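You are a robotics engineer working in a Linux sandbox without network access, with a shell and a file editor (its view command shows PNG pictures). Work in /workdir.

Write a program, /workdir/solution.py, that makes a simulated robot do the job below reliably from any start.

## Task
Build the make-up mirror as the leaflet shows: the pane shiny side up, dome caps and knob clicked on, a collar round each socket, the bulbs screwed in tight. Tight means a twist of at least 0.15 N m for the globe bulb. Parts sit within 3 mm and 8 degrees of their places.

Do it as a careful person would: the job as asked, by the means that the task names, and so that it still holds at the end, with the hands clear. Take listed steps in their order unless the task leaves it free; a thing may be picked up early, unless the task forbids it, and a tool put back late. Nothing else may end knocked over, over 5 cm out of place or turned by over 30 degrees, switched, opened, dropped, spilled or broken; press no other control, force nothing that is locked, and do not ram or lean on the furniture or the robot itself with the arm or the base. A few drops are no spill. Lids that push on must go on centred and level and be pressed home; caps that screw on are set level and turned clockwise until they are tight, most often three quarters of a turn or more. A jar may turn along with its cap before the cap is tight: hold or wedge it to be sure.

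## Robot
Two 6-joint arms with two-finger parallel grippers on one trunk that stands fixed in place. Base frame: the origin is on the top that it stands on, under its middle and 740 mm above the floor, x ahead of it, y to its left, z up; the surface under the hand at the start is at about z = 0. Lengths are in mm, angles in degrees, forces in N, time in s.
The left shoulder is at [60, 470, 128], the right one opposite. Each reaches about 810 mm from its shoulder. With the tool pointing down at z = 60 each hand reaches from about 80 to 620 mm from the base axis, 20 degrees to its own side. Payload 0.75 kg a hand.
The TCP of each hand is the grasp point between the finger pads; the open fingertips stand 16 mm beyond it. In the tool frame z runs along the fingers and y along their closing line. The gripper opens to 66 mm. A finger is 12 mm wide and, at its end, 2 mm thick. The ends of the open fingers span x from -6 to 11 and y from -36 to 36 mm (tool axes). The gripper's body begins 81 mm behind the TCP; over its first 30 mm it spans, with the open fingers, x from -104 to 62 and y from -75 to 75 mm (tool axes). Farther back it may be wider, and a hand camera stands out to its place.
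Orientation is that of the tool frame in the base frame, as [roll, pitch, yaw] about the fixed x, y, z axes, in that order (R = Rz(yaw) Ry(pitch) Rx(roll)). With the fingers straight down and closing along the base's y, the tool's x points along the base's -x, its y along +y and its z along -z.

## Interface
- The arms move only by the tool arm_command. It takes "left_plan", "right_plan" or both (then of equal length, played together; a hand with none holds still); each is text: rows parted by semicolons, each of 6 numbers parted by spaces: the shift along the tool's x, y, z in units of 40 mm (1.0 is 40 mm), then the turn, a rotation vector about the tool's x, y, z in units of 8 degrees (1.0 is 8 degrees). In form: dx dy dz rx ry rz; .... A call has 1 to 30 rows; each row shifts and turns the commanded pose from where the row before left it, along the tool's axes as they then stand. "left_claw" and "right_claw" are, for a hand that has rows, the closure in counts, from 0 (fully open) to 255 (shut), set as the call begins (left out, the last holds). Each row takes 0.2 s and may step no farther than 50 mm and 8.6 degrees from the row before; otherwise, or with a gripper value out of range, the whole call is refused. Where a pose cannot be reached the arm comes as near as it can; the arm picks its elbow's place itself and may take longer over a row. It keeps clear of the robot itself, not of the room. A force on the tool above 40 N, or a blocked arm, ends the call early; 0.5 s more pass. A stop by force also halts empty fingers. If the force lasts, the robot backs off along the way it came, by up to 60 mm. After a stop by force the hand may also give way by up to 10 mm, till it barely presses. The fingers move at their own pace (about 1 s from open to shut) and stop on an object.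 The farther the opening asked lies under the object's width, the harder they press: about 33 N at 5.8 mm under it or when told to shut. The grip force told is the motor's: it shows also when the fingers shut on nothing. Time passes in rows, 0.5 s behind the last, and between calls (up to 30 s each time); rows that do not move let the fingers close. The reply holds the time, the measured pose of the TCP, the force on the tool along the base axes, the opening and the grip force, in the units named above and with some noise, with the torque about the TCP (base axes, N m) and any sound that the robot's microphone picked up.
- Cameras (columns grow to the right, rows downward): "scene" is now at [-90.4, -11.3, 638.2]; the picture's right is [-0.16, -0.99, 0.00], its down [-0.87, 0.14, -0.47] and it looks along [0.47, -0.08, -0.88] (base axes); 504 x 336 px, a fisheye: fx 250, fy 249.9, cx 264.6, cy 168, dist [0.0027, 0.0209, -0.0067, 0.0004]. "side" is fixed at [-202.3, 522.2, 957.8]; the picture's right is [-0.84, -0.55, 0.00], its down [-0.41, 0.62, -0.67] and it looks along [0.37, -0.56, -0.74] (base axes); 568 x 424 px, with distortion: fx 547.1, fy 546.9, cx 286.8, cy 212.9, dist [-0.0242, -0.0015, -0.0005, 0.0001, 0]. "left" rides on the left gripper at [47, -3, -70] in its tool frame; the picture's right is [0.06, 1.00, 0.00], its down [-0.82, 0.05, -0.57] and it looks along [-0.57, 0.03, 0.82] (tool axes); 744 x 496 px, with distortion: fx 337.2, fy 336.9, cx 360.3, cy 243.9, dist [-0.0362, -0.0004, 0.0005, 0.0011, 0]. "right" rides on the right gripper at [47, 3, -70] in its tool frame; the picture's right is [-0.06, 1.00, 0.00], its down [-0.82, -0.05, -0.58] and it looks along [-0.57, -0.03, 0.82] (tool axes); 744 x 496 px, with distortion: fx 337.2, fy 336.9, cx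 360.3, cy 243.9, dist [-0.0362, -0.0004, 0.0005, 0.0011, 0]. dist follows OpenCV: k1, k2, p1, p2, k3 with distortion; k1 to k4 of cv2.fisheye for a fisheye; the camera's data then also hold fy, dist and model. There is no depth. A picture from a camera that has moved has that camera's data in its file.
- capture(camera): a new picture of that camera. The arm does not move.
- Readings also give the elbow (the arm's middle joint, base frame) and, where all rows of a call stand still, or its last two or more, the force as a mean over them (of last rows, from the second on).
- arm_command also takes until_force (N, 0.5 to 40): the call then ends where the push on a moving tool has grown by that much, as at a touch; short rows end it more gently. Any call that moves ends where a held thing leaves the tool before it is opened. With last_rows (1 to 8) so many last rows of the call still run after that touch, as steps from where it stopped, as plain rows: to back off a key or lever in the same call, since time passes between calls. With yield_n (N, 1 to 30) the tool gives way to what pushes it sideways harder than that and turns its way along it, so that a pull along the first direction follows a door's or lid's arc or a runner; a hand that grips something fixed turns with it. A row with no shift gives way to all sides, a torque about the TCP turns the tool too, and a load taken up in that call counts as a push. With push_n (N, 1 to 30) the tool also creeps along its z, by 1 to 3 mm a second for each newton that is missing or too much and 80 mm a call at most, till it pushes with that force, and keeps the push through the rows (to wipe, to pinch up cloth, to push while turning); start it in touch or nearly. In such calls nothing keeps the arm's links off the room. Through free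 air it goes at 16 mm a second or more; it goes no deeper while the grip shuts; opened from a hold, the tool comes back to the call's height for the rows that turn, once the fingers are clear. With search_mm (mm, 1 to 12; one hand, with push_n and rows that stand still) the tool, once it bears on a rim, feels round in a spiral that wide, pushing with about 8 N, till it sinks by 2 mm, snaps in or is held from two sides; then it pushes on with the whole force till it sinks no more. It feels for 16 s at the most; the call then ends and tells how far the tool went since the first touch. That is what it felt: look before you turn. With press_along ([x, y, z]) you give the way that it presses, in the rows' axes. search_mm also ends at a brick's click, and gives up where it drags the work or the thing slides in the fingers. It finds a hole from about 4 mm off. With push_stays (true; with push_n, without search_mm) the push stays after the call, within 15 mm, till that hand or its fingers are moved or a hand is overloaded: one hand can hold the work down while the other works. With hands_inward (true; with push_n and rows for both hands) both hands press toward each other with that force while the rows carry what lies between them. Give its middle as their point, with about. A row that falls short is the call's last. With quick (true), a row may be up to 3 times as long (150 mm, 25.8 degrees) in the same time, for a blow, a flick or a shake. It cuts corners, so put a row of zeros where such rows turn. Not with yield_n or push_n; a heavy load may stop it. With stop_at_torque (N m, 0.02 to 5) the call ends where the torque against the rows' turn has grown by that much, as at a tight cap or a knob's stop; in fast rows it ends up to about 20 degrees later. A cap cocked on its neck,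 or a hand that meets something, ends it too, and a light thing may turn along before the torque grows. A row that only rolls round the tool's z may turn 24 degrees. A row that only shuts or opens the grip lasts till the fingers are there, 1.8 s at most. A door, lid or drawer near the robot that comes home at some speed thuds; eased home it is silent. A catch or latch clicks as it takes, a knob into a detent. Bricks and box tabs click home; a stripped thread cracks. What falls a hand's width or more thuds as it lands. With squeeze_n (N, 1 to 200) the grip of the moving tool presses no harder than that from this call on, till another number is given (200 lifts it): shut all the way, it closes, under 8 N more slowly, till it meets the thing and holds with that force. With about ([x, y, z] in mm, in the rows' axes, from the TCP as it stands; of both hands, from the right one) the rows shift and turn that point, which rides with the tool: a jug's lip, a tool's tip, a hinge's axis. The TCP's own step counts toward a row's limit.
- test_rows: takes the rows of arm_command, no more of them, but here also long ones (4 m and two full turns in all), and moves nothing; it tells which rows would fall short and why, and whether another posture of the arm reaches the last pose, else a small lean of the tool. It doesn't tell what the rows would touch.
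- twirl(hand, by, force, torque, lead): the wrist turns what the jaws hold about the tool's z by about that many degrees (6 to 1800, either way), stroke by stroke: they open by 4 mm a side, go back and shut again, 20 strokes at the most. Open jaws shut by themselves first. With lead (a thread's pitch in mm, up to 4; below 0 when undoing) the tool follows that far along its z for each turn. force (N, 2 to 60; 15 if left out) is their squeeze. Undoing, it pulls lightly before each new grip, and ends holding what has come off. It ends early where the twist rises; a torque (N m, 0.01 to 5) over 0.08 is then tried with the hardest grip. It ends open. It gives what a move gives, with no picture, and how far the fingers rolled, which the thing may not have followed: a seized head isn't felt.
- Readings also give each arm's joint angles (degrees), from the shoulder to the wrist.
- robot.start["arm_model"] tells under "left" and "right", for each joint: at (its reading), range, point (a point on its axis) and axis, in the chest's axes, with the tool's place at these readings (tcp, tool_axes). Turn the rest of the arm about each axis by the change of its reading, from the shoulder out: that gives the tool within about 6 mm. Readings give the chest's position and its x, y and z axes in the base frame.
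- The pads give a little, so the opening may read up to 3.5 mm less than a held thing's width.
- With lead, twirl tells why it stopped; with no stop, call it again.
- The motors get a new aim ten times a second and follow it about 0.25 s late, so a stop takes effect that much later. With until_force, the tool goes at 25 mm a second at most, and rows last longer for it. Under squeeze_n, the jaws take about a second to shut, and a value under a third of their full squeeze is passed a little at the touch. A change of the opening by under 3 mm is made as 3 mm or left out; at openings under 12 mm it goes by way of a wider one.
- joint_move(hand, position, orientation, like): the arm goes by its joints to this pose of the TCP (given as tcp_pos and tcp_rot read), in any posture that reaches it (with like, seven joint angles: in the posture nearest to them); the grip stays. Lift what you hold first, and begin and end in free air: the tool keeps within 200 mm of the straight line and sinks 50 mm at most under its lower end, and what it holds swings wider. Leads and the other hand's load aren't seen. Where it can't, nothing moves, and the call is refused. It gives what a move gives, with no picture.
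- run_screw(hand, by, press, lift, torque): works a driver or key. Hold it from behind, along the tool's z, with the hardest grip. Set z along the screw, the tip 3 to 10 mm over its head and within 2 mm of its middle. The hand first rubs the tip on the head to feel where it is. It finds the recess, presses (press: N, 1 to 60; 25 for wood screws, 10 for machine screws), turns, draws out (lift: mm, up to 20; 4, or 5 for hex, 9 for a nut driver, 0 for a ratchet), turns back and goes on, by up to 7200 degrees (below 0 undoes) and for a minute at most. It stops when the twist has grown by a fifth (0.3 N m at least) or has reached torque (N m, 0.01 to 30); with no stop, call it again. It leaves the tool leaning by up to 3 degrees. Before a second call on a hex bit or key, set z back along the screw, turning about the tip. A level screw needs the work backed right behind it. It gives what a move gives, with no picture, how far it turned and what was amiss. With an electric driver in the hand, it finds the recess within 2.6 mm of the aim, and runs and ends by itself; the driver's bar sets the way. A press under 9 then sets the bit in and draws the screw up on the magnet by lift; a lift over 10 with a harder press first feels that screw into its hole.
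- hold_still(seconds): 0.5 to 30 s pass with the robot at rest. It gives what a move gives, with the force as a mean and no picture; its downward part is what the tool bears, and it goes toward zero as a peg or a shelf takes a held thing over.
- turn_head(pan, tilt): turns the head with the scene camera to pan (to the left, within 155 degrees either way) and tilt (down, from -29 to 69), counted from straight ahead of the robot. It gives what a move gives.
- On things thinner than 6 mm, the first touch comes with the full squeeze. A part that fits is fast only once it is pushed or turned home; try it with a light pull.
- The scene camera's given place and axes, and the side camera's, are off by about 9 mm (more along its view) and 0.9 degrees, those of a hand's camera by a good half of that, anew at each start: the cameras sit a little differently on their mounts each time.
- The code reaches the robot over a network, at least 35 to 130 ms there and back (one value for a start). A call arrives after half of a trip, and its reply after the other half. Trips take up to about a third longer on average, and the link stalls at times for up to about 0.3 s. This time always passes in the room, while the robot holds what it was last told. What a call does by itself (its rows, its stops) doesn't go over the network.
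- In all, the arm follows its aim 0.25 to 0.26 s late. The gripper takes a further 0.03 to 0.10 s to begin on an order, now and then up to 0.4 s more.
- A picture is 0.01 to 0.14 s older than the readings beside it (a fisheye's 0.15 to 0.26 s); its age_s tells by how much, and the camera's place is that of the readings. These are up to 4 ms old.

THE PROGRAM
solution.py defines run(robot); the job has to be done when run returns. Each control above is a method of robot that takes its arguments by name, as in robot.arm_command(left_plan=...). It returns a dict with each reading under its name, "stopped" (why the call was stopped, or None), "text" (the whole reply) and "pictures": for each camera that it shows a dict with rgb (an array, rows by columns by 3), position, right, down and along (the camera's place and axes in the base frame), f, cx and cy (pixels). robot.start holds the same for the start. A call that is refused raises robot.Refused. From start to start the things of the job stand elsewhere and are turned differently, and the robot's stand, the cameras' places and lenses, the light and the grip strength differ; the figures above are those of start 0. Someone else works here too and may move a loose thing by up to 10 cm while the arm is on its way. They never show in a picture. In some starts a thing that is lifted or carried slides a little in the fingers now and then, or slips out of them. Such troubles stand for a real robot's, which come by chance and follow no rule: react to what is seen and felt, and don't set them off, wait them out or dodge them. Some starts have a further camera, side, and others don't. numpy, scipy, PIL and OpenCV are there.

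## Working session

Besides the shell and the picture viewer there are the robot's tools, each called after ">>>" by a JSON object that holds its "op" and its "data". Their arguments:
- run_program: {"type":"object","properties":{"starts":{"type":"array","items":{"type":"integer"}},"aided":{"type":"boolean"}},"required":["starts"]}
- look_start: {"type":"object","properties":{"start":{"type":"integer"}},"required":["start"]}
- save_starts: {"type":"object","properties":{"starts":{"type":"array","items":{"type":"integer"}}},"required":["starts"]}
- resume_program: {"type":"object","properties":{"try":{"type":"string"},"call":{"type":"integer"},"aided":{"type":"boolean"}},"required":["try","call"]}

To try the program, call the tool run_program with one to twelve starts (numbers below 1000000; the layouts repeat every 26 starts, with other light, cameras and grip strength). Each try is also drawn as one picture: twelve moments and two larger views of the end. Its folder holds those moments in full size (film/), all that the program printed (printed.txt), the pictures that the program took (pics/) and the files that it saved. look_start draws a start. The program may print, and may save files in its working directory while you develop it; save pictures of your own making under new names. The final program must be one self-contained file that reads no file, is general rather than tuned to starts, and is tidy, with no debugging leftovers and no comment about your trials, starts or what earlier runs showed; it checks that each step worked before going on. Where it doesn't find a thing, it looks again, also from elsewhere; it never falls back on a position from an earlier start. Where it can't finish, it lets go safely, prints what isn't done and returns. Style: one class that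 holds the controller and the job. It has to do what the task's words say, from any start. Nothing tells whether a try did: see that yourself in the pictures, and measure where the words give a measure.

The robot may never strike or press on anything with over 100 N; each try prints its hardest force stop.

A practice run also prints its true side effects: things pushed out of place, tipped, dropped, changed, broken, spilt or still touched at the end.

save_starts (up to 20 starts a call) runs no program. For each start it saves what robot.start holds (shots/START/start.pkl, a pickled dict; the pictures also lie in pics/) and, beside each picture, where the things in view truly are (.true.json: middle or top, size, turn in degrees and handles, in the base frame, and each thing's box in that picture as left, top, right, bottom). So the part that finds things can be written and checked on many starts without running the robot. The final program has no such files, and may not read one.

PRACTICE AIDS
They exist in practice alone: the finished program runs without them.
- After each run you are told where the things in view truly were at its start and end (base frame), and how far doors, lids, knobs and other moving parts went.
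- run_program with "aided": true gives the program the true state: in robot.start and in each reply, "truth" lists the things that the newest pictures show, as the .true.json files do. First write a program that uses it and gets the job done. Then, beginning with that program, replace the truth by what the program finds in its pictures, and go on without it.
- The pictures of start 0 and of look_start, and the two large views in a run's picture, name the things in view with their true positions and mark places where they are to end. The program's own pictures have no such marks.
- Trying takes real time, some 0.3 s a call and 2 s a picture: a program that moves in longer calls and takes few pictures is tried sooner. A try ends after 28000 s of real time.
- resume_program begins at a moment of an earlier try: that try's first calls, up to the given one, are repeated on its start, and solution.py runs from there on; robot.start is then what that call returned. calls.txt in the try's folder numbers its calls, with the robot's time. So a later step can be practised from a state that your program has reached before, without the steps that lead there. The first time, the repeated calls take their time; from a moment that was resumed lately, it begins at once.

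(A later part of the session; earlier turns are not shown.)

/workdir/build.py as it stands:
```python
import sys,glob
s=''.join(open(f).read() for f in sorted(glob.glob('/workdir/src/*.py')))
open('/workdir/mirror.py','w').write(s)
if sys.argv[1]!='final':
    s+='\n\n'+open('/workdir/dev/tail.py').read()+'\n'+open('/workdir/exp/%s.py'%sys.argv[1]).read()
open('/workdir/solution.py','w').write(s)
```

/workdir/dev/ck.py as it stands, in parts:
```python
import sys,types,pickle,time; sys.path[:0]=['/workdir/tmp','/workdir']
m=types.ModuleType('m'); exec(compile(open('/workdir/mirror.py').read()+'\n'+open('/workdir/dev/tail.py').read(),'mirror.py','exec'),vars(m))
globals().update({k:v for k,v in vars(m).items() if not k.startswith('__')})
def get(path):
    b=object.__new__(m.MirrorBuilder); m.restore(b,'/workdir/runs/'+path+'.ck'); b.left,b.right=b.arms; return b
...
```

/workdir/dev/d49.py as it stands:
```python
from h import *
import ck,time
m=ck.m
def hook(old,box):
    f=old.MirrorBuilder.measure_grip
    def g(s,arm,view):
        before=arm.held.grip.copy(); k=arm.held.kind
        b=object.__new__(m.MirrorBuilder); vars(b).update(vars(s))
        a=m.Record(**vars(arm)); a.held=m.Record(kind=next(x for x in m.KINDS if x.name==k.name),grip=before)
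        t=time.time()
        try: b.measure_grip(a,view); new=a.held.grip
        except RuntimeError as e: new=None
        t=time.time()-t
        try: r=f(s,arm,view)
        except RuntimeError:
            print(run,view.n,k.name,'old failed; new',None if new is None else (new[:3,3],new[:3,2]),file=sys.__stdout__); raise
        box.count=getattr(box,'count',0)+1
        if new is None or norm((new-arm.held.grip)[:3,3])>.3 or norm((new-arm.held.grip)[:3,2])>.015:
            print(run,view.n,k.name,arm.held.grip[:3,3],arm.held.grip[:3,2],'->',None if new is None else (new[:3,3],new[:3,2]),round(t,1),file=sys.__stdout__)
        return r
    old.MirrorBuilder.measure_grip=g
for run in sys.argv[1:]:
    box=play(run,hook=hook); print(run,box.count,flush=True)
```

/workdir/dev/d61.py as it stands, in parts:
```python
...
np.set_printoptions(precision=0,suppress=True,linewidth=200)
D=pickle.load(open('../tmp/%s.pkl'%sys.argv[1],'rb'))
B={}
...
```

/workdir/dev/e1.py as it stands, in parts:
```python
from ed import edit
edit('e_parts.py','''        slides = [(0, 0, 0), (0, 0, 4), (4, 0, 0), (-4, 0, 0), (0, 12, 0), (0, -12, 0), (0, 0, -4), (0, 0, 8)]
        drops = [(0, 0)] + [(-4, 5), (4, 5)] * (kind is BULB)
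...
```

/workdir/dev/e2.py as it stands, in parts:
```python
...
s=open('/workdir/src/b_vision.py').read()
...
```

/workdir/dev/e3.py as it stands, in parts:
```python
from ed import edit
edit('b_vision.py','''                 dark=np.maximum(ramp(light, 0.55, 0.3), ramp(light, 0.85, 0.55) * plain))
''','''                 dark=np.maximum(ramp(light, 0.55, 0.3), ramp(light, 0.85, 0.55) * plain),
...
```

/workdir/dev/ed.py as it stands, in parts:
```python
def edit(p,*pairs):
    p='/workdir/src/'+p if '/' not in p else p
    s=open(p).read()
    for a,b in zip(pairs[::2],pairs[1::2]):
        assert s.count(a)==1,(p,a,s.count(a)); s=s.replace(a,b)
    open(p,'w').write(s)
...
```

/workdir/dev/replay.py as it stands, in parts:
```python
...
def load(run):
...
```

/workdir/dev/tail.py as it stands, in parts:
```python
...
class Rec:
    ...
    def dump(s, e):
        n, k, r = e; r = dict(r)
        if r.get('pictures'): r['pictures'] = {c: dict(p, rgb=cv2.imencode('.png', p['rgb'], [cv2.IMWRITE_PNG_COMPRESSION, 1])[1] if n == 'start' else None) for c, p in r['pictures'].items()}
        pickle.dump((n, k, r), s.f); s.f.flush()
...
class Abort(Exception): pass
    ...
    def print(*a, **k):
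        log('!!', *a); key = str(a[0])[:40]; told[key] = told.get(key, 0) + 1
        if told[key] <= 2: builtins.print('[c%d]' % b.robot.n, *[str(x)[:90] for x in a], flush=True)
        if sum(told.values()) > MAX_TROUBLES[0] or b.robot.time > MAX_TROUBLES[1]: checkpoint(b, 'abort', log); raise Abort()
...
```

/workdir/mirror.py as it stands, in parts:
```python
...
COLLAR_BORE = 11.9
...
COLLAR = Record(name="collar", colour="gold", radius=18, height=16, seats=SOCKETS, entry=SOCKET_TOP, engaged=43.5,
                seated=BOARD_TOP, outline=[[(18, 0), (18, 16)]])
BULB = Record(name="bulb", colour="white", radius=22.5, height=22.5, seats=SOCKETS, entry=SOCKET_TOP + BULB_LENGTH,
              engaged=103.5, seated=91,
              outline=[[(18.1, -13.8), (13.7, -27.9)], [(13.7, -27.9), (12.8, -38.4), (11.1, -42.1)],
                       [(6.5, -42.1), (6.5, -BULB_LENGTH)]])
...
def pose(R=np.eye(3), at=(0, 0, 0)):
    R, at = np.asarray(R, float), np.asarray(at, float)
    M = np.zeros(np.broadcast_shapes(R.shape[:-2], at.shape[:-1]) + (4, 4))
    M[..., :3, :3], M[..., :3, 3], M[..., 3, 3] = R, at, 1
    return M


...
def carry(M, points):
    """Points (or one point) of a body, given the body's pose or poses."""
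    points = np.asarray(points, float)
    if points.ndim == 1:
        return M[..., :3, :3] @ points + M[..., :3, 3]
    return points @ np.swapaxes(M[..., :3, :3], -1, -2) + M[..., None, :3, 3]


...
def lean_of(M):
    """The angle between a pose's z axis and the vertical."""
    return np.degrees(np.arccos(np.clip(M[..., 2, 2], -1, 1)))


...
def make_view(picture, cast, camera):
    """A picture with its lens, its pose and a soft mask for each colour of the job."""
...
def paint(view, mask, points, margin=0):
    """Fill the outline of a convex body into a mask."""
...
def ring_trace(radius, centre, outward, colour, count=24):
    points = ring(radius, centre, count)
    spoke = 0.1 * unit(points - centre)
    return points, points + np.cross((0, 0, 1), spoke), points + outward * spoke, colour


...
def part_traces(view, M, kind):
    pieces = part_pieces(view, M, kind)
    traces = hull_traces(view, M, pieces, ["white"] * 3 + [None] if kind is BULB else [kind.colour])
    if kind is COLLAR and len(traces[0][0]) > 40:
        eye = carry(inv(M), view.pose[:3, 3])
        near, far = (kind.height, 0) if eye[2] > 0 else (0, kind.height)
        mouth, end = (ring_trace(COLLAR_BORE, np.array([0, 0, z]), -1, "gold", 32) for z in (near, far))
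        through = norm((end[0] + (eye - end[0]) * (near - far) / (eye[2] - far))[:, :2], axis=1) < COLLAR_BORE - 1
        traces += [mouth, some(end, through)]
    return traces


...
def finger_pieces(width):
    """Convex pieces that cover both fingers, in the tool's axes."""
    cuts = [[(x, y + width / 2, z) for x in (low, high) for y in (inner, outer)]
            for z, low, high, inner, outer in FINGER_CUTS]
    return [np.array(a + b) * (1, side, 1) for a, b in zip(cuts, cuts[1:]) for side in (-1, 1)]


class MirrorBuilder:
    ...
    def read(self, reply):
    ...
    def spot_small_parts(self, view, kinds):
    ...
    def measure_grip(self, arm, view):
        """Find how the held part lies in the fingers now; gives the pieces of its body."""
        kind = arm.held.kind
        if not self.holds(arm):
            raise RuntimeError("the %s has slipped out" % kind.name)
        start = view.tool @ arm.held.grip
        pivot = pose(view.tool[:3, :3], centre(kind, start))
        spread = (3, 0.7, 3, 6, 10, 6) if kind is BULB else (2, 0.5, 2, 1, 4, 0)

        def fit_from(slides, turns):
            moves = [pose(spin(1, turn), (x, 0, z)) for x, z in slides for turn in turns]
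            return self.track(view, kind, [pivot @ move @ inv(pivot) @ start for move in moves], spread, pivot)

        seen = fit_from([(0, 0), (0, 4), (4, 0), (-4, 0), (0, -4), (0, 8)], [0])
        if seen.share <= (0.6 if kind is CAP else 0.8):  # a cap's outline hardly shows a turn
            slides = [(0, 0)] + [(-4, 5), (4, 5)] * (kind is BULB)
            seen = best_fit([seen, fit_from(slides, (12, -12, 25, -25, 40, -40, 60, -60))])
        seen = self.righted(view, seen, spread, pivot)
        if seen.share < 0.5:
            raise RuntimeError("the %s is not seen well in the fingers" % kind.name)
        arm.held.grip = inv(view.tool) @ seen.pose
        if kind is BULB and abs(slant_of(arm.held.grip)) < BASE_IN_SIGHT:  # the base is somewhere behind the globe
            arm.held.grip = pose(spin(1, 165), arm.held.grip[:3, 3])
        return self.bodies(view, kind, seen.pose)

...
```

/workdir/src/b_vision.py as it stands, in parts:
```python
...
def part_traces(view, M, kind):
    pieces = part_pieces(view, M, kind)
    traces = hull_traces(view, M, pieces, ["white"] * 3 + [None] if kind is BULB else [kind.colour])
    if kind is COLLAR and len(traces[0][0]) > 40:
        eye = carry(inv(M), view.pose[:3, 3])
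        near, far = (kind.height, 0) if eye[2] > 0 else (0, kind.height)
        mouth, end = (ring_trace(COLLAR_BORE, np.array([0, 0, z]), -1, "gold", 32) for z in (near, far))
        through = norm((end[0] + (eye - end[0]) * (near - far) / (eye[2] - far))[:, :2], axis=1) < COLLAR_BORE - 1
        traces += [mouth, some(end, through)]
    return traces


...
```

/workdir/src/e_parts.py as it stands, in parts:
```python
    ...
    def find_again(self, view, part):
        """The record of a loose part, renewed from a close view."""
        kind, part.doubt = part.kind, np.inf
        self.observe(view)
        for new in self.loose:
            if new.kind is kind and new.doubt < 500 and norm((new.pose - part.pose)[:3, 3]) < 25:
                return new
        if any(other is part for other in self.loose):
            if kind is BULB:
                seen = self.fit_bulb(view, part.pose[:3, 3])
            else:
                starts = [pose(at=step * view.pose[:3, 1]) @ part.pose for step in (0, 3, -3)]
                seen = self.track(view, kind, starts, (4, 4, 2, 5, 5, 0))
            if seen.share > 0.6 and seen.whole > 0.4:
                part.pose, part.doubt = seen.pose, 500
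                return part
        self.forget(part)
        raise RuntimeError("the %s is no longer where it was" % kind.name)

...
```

View /workdir/tmp/a.png

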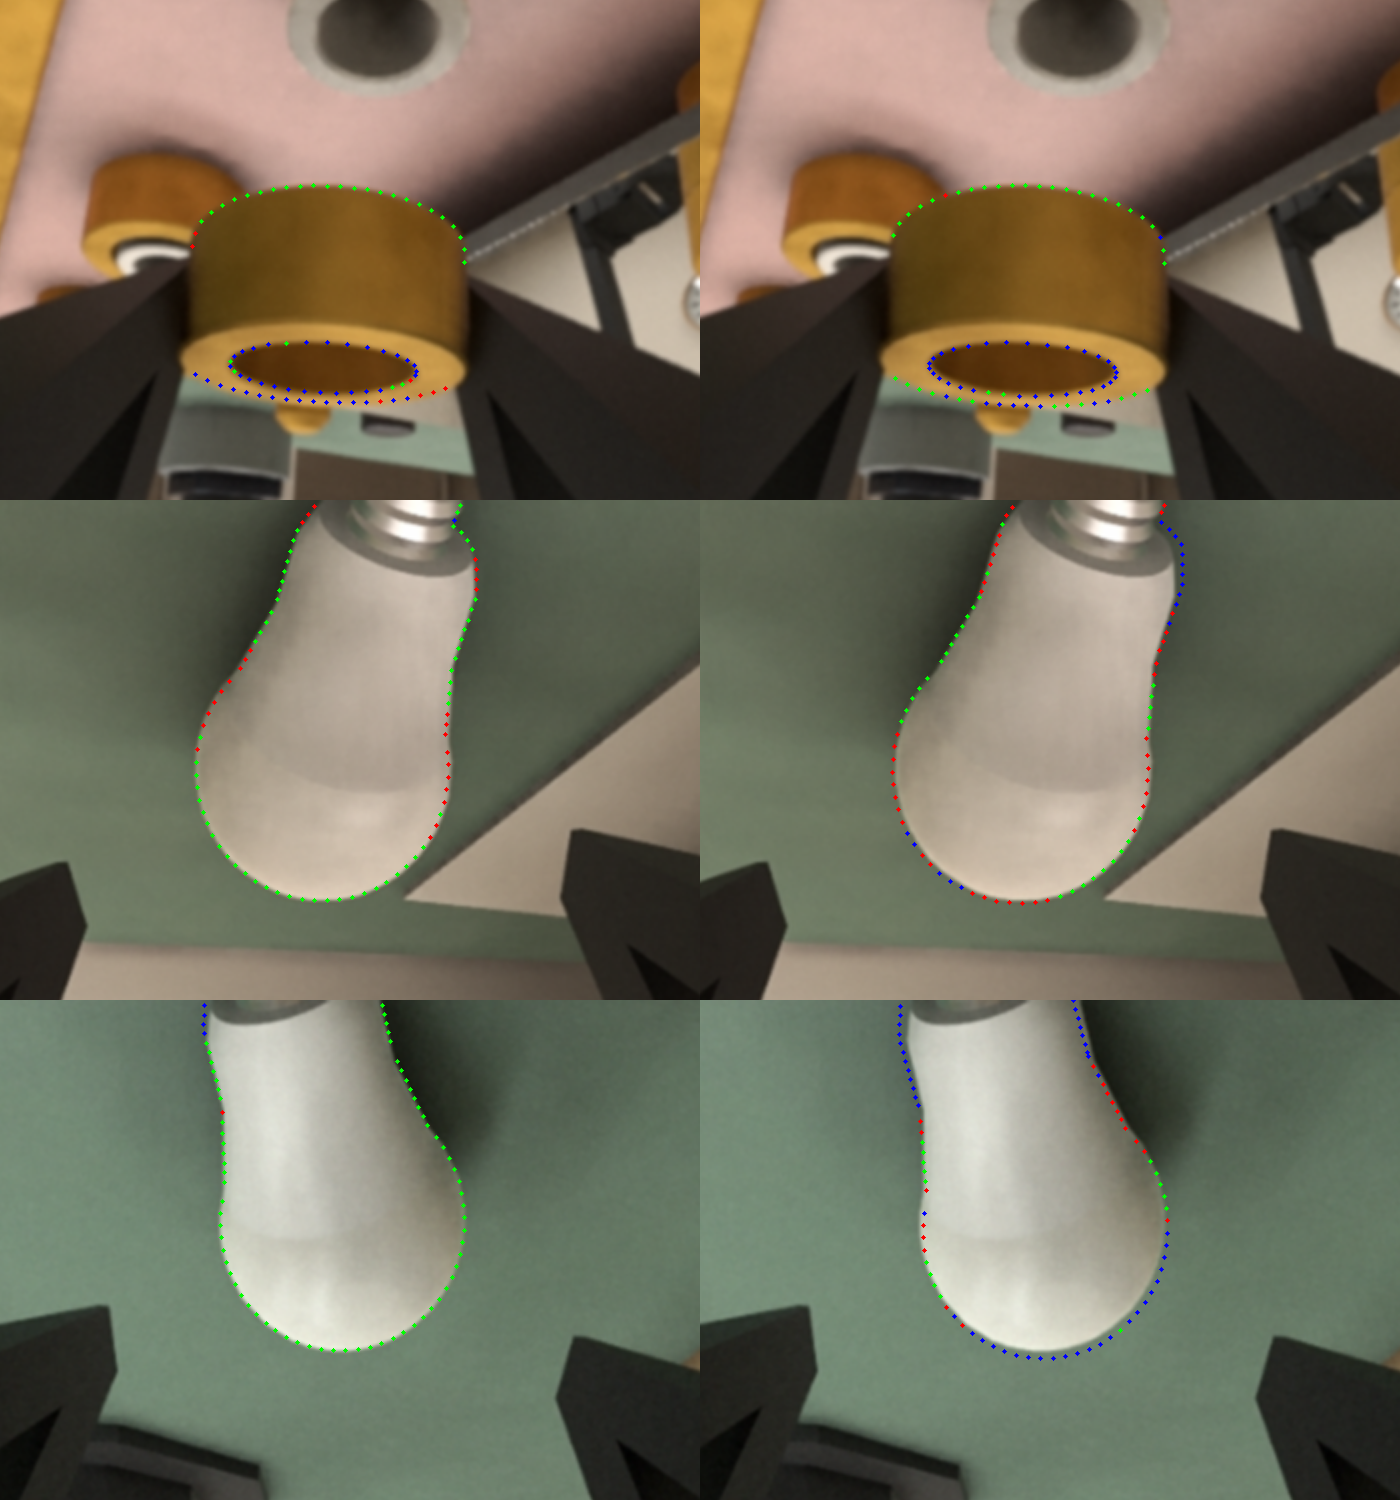

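```bash
cd /workdir/dev; cat > d64.py <<'EOF'
import sys,pickle,numpy as np,cv2,types
src=open('/workdir/mirror.py').read()
old='''ring_trace(COLLAR_BORE, np.array([0, 0, z]), -1, "gold", 32) for z in (near, far))'''
assert old in src
def mod(s):
    m=types.ModuleType('m'); exec(s,vars(m)); return m
M={'old':mod(src),'none':mod(src.replace(old,'''ring_trace(COLLAR_BORE, np.array([0, 0, z]), -1, colour, 32) for z, colour in ((near, None), (far, "gold")))'''))}
M['none3']=mod(src.replace(old,'''ring_trace(COLLAR_BORE, np.array([0, 0, z]), -1, colour, 32) for z, colour in ((near, None), (far, "gold")))''').replace("(2, 0.5, 2, 1, 4, 0)","(2, 0.5, 2, 2, 4, 2)"))
cv2.setNumThreads(1)
np.set_printoptions(precision=2,suppress=True,linewidth=200)
D=[d for d in pickle.load(open('../tmp/%s.pkl'%sys.argv[1],'rb')) if d['kind']=='collar']
out={k:[] for k in M}
for d in D:
    m=M['old']
    v=m.make_view(dict(d['pic'],rgb=cv2.imread(d['file'])[...,::-1]),d['cast'],d['pose']); v.tool=d['tool']
    for piece in m.finger_pieces(d['width']): m.paint(v,v.hidden,m.carry(v.tool,piece),2)
    for k,m in M.items():
        b=object.__new__(m.MirrorBuilder); arm=m.Record(width=d['width'],held=m.Record(kind=m.COLLAR,grip=d['before'].copy())); sh=[]
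        b.righted=lambda view,seen,*a:(sh.append(seen.share),seen)[1]
        try: b.measure_grip(arm,v)
        except RuntimeError: pass
        out[k].append(np.r_[sh[0],arm.held.grip[:3,3],arm.held.grip[:3,2]])
pickle.dump(out,open('../tmp/r%s.pkl'%sys.argv[1],'wb'))
EOF
export OMP_NUM_THREADS=1; (python d64.py g1 & python d64.py g2; wait); python -c "
import pickle,numpy as np
np.set_printoptions(precision=2,suppress=True,linewidth=200)
a,b=(pickle.load(open('../tmp/r%s.pkl'%g,'rb')) for g in ('g1','g2'))
R={k:np.array(a[k]+b[k]) for k in a}
for k,r in R.items():
    print(k,'share',np.percentile(r[:,0],(0,2,10,50,90)),'shift',np.percentile(np.linalg.norm((r-R['old'])[:,1:4],axis=1),(50,90,98,100)),'y sd',r[:,2].std(),'axis y',np.percentile(abs(r[:,5]),(50,90,100)))
"
```

```text
old share [0.62 0.7  0.76 0.83 0.92] shift [0. 0. 0. 0.] y sd 0.11086653147565045 axis y [0.   0.01 0.02]
none share [0.69 0.76 0.8  0.85 0.93] shift [0.06 0.21 0.41 2.59] y sd 0.11021713504783615 axis y [0.   0.01 0.02]
none3 share [0.7  0.76 0.8  0.85 0.93] shift [0.07 0.24 0.43 1.36] y sd 0.1110325393616113 axis y [0.   0.01 0.02]
```

```bash
cd /workdir/dev; cat > e4.py <<'EOF'
from ed import edit
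edit('b_vision.py','''        mouth, end = (ring_trace(COLLAR_BORE, np.array([0, 0, z]), -1, "gold", 32) for z in (near, far))
''','''        mouth = ring_trace(COLLAR_BORE, np.array([0, 0, near]), -1, None, 32)
        end = ring_trace(COLLAR_BORE, np.array([0, 0, far]), -1, "gold", 32)
''')
edit('e_parts.py','''new.doubt < 500 and norm''','''new.doubt < 1000 and norm''','(2, 0.5, 2, 1, 4, 0)','(2, 0.5, 2, 2, 4, 2) if kind is COLLAR else (2, 0.5, 2, 1, 4, 0)')
EOF
python -c "
import pickle,numpy as np
np.set_printoptions(precision=2,suppress=True,linewidth=200)
a,b=(pickle.load(open('../tmp/r%s.pkl'%g,'rb')) for g in ('g1','g2'))
D=[d for g in ('g1','g2') for d in pickle.load(open('../tmp/%s.pkl'%g,'rb')) if d['kind']=='collar']
R={k:np.array(a[k]+b[k]) for k in a}
e=np.maximum(*[np.linalg.norm((R[k]-R['old'])[:,1:4],axis=1) for k in ('none','none3')])
for i in np.argsort(-e)[:4]:
    print(D[i]['run'],D[i]['n'],D[i]['before'][:3,3],D[i]['before'][:3,2]); [print('  ',k,R[k][i]) for k in R]
"
```

```text
033_start115 256 [ 1.42 -0.   19.52] [ 0.28  0.   -0.96]
   old [ 0.7   1.22  0.13 18.88  0.26  0.   -0.96]
   none [ 0.69 -0.89  0.02 20.37  0.33  0.   -0.94]
   none3 [ 0.7   1.03  0.11 19.11  0.27  0.   -0.96]
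033_start174 455 [-2.13  0.   18.44] [ 0.64 -0.   -0.77]
   old [ 0.71 -1.93 -0.11 19.19  0.62  0.   -0.78]
   none [ 0.73 -1.7  -0.1  18.09  0.62 -0.01 -0.78]
   none3 [ 0.77 -1.67 -0.08 17.86  0.63 -0.01 -0.78]
034_start131 273 [ 1.21  0.   19.26] [ 0.28 -0.   -0.96]
   old [ 0.78  1.55 -0.01 18.27  0.29 -0.01 -0.96]
   none [ 0.75  1.85  0.02 17.79  0.28 -0.   -0.96]
   none3 [ 0.77  1.7   0.   18.05  0.28 -0.01 -0.96]
034_start130 379 [-0.14 -0.   18.65] [ 0.41  0.   -0.91]
   old [ 0.78  0.04 -0.18 17.75  0.42  0.   -0.91]
   none [ 0.85  0.23 -0.14 17.44  0.41 -0.01 -0.91]
   none3 [ 0.89  0.29 -0.1  17.36  0.41 -0.02 -0.91]
```

```bash
cd /workdir/dev; cp ../mirror.py ../tmp/mirror_old.py; cat > e4.py <<'EOF'
from ed import edit
edit('b_vision.py','''        mouth, end = (ring_trace(COLLAR_BORE, np.array([0, 0, z]), -1, "gold", 32) for z in (near, far))
''','''        mouth = ring_trace(COLLAR_BORE, np.array([0, 0, near]), -1, None, 32)
        end = ring_trace(COLLAR_BORE, np.array([0, 0, far]), -1, "gold", 32)
''')
edit('e_parts.py','''new.doubt < 500 and norm''','''new.doubt < 1000 and norm''','''        spread = (3, 0.7, 3, 6, 10, 6) if kind is BULB else (2, 0.5, 2, 1, 4, 0)
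''','''        spread = (3, 0.7, 3, 6, 10, 6) if kind is BULB else (2, 0.5, 2, 2, 4, 2 * (kind is COLLAR))
''')
EOF
python e4.py; cd ..; python build.py full; cd dev; cat > d65.py <<'EOF'
from ck import *
import re,collections
cv2.setNumThreads(1)
np.set_printoptions(precision=1,suppress=True,linewidth=200)
o=types.ModuleType('o'); exec(open('../tmp/mirror_old.py').read(),vars(o))
D=pickle.load(open('../tmp/%s.pkl'%sys.argv[1],'rb'))
B={}; st=collections.Counter(); sh=[]
for d in D:
    run=d['run']
    if run not in B: B[run]=get(run+'/step1')
    b=B[run]; ob=object.__new__(o.MirrorBuilder); vars(ob).update(vars(b))
    true=np.array([p.pose[:3,3] for p in b.loose if p.kind is COLLAR])
    v=make_view(dict(d['pic'],rgb=cv2.imread(d['file'])[...,::-1]),d['cast'],d['pose']); v.hidden=np.unpackbits(d['hidden']).reshape(496,744)
    A,N=ob.spot_small_parts(v,[o.COLLAR]),b.spot_small_parts(v,[COLLAR])
    for name,f in (('old',A),('new',N)):
        for s in f:
            if norm(true-s.pose[:3,3],axis=1).min()>20: print(run,d['n'],name,'FALSE?',s.pose[:3,3],s.count,round(s.share,2)); st[name+' false']+=1
            else: st[name+(' tipped' if lean_of(s.pose)>10 else '')]+=1
    for s in A:
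        e=[norm((s.pose-n.pose)[:3,3]) for n in N]
        if e and min(e)<15: sh.append(min(e))
print(st,np.percentile(sh,(50,90,99,100)))
EOF
export OMP_NUM_THREADS=1; (timeout 560 python d65.py s1 > ../tmp/o1.txt 2>&1 &  timeout 560 python d65.py s2 > ../tmp/o2.txt 2>&1; wait); cat ../tmp/o1.txt ../tmp/o2.txt; sed -i 's/for run in sys.argv\[1:\]:/for run in sys.argv[1:]:/' d49.py; timeout 500 python d49.py 038_start135
```

```text
034_start126 57 new FALSE? [ 146.  -224.5   -0.4] 70 0.72
Counter({'old': 208, 'new': 207, 'new false': 1}) [0.  0.  0.1 0.2]
Counter({'old': 222, 'new': 220}) [0.  0.  0.1 0.1]
038_start135 110 dome cap [ 3.07 -0.02 18.16] [ 0.02  0.   -1.  ] -> (array([ 2.93, -0.04, 18.57]), array([-0.  ,  0.01, -1.  ])) 0.0
038_start135 129 dome cap [ 3.89 -0.1  19.9 ] [-0.01  0.   -1.  ] -> (array([ 3.81, -0.11, 20.28]), array([-0.03,  0.01, -1.  ])) 0.0
038_start135 154 dome cap [ 3.06  0.04 18.28] [ 0.3  -0.   -0.95] -> (array([ 2.69,  0.05, 19.29]), array([ 0.27, -0.  , -0.96])) 0.0
038_start135 254 collar [ 2.23 -0.12 17.47] [ 0.13 -0.   -0.99] -> (array([ 2.18, -0.13, 17.51]), array([ 0.14,  0.01, -0.99])) 0.1
038_start135 359 collar old failed; new (array([ 8.85,  0.15, 17.4 ]), array([-0.65,  0.  , -0.76]))
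038_start135 18
```

```bash
cd /workdir; python build.py full; awk 'length>120' mirror.py | wc -l; rm -rf src_v6; cp -r src src_v6
```

```text
0
```

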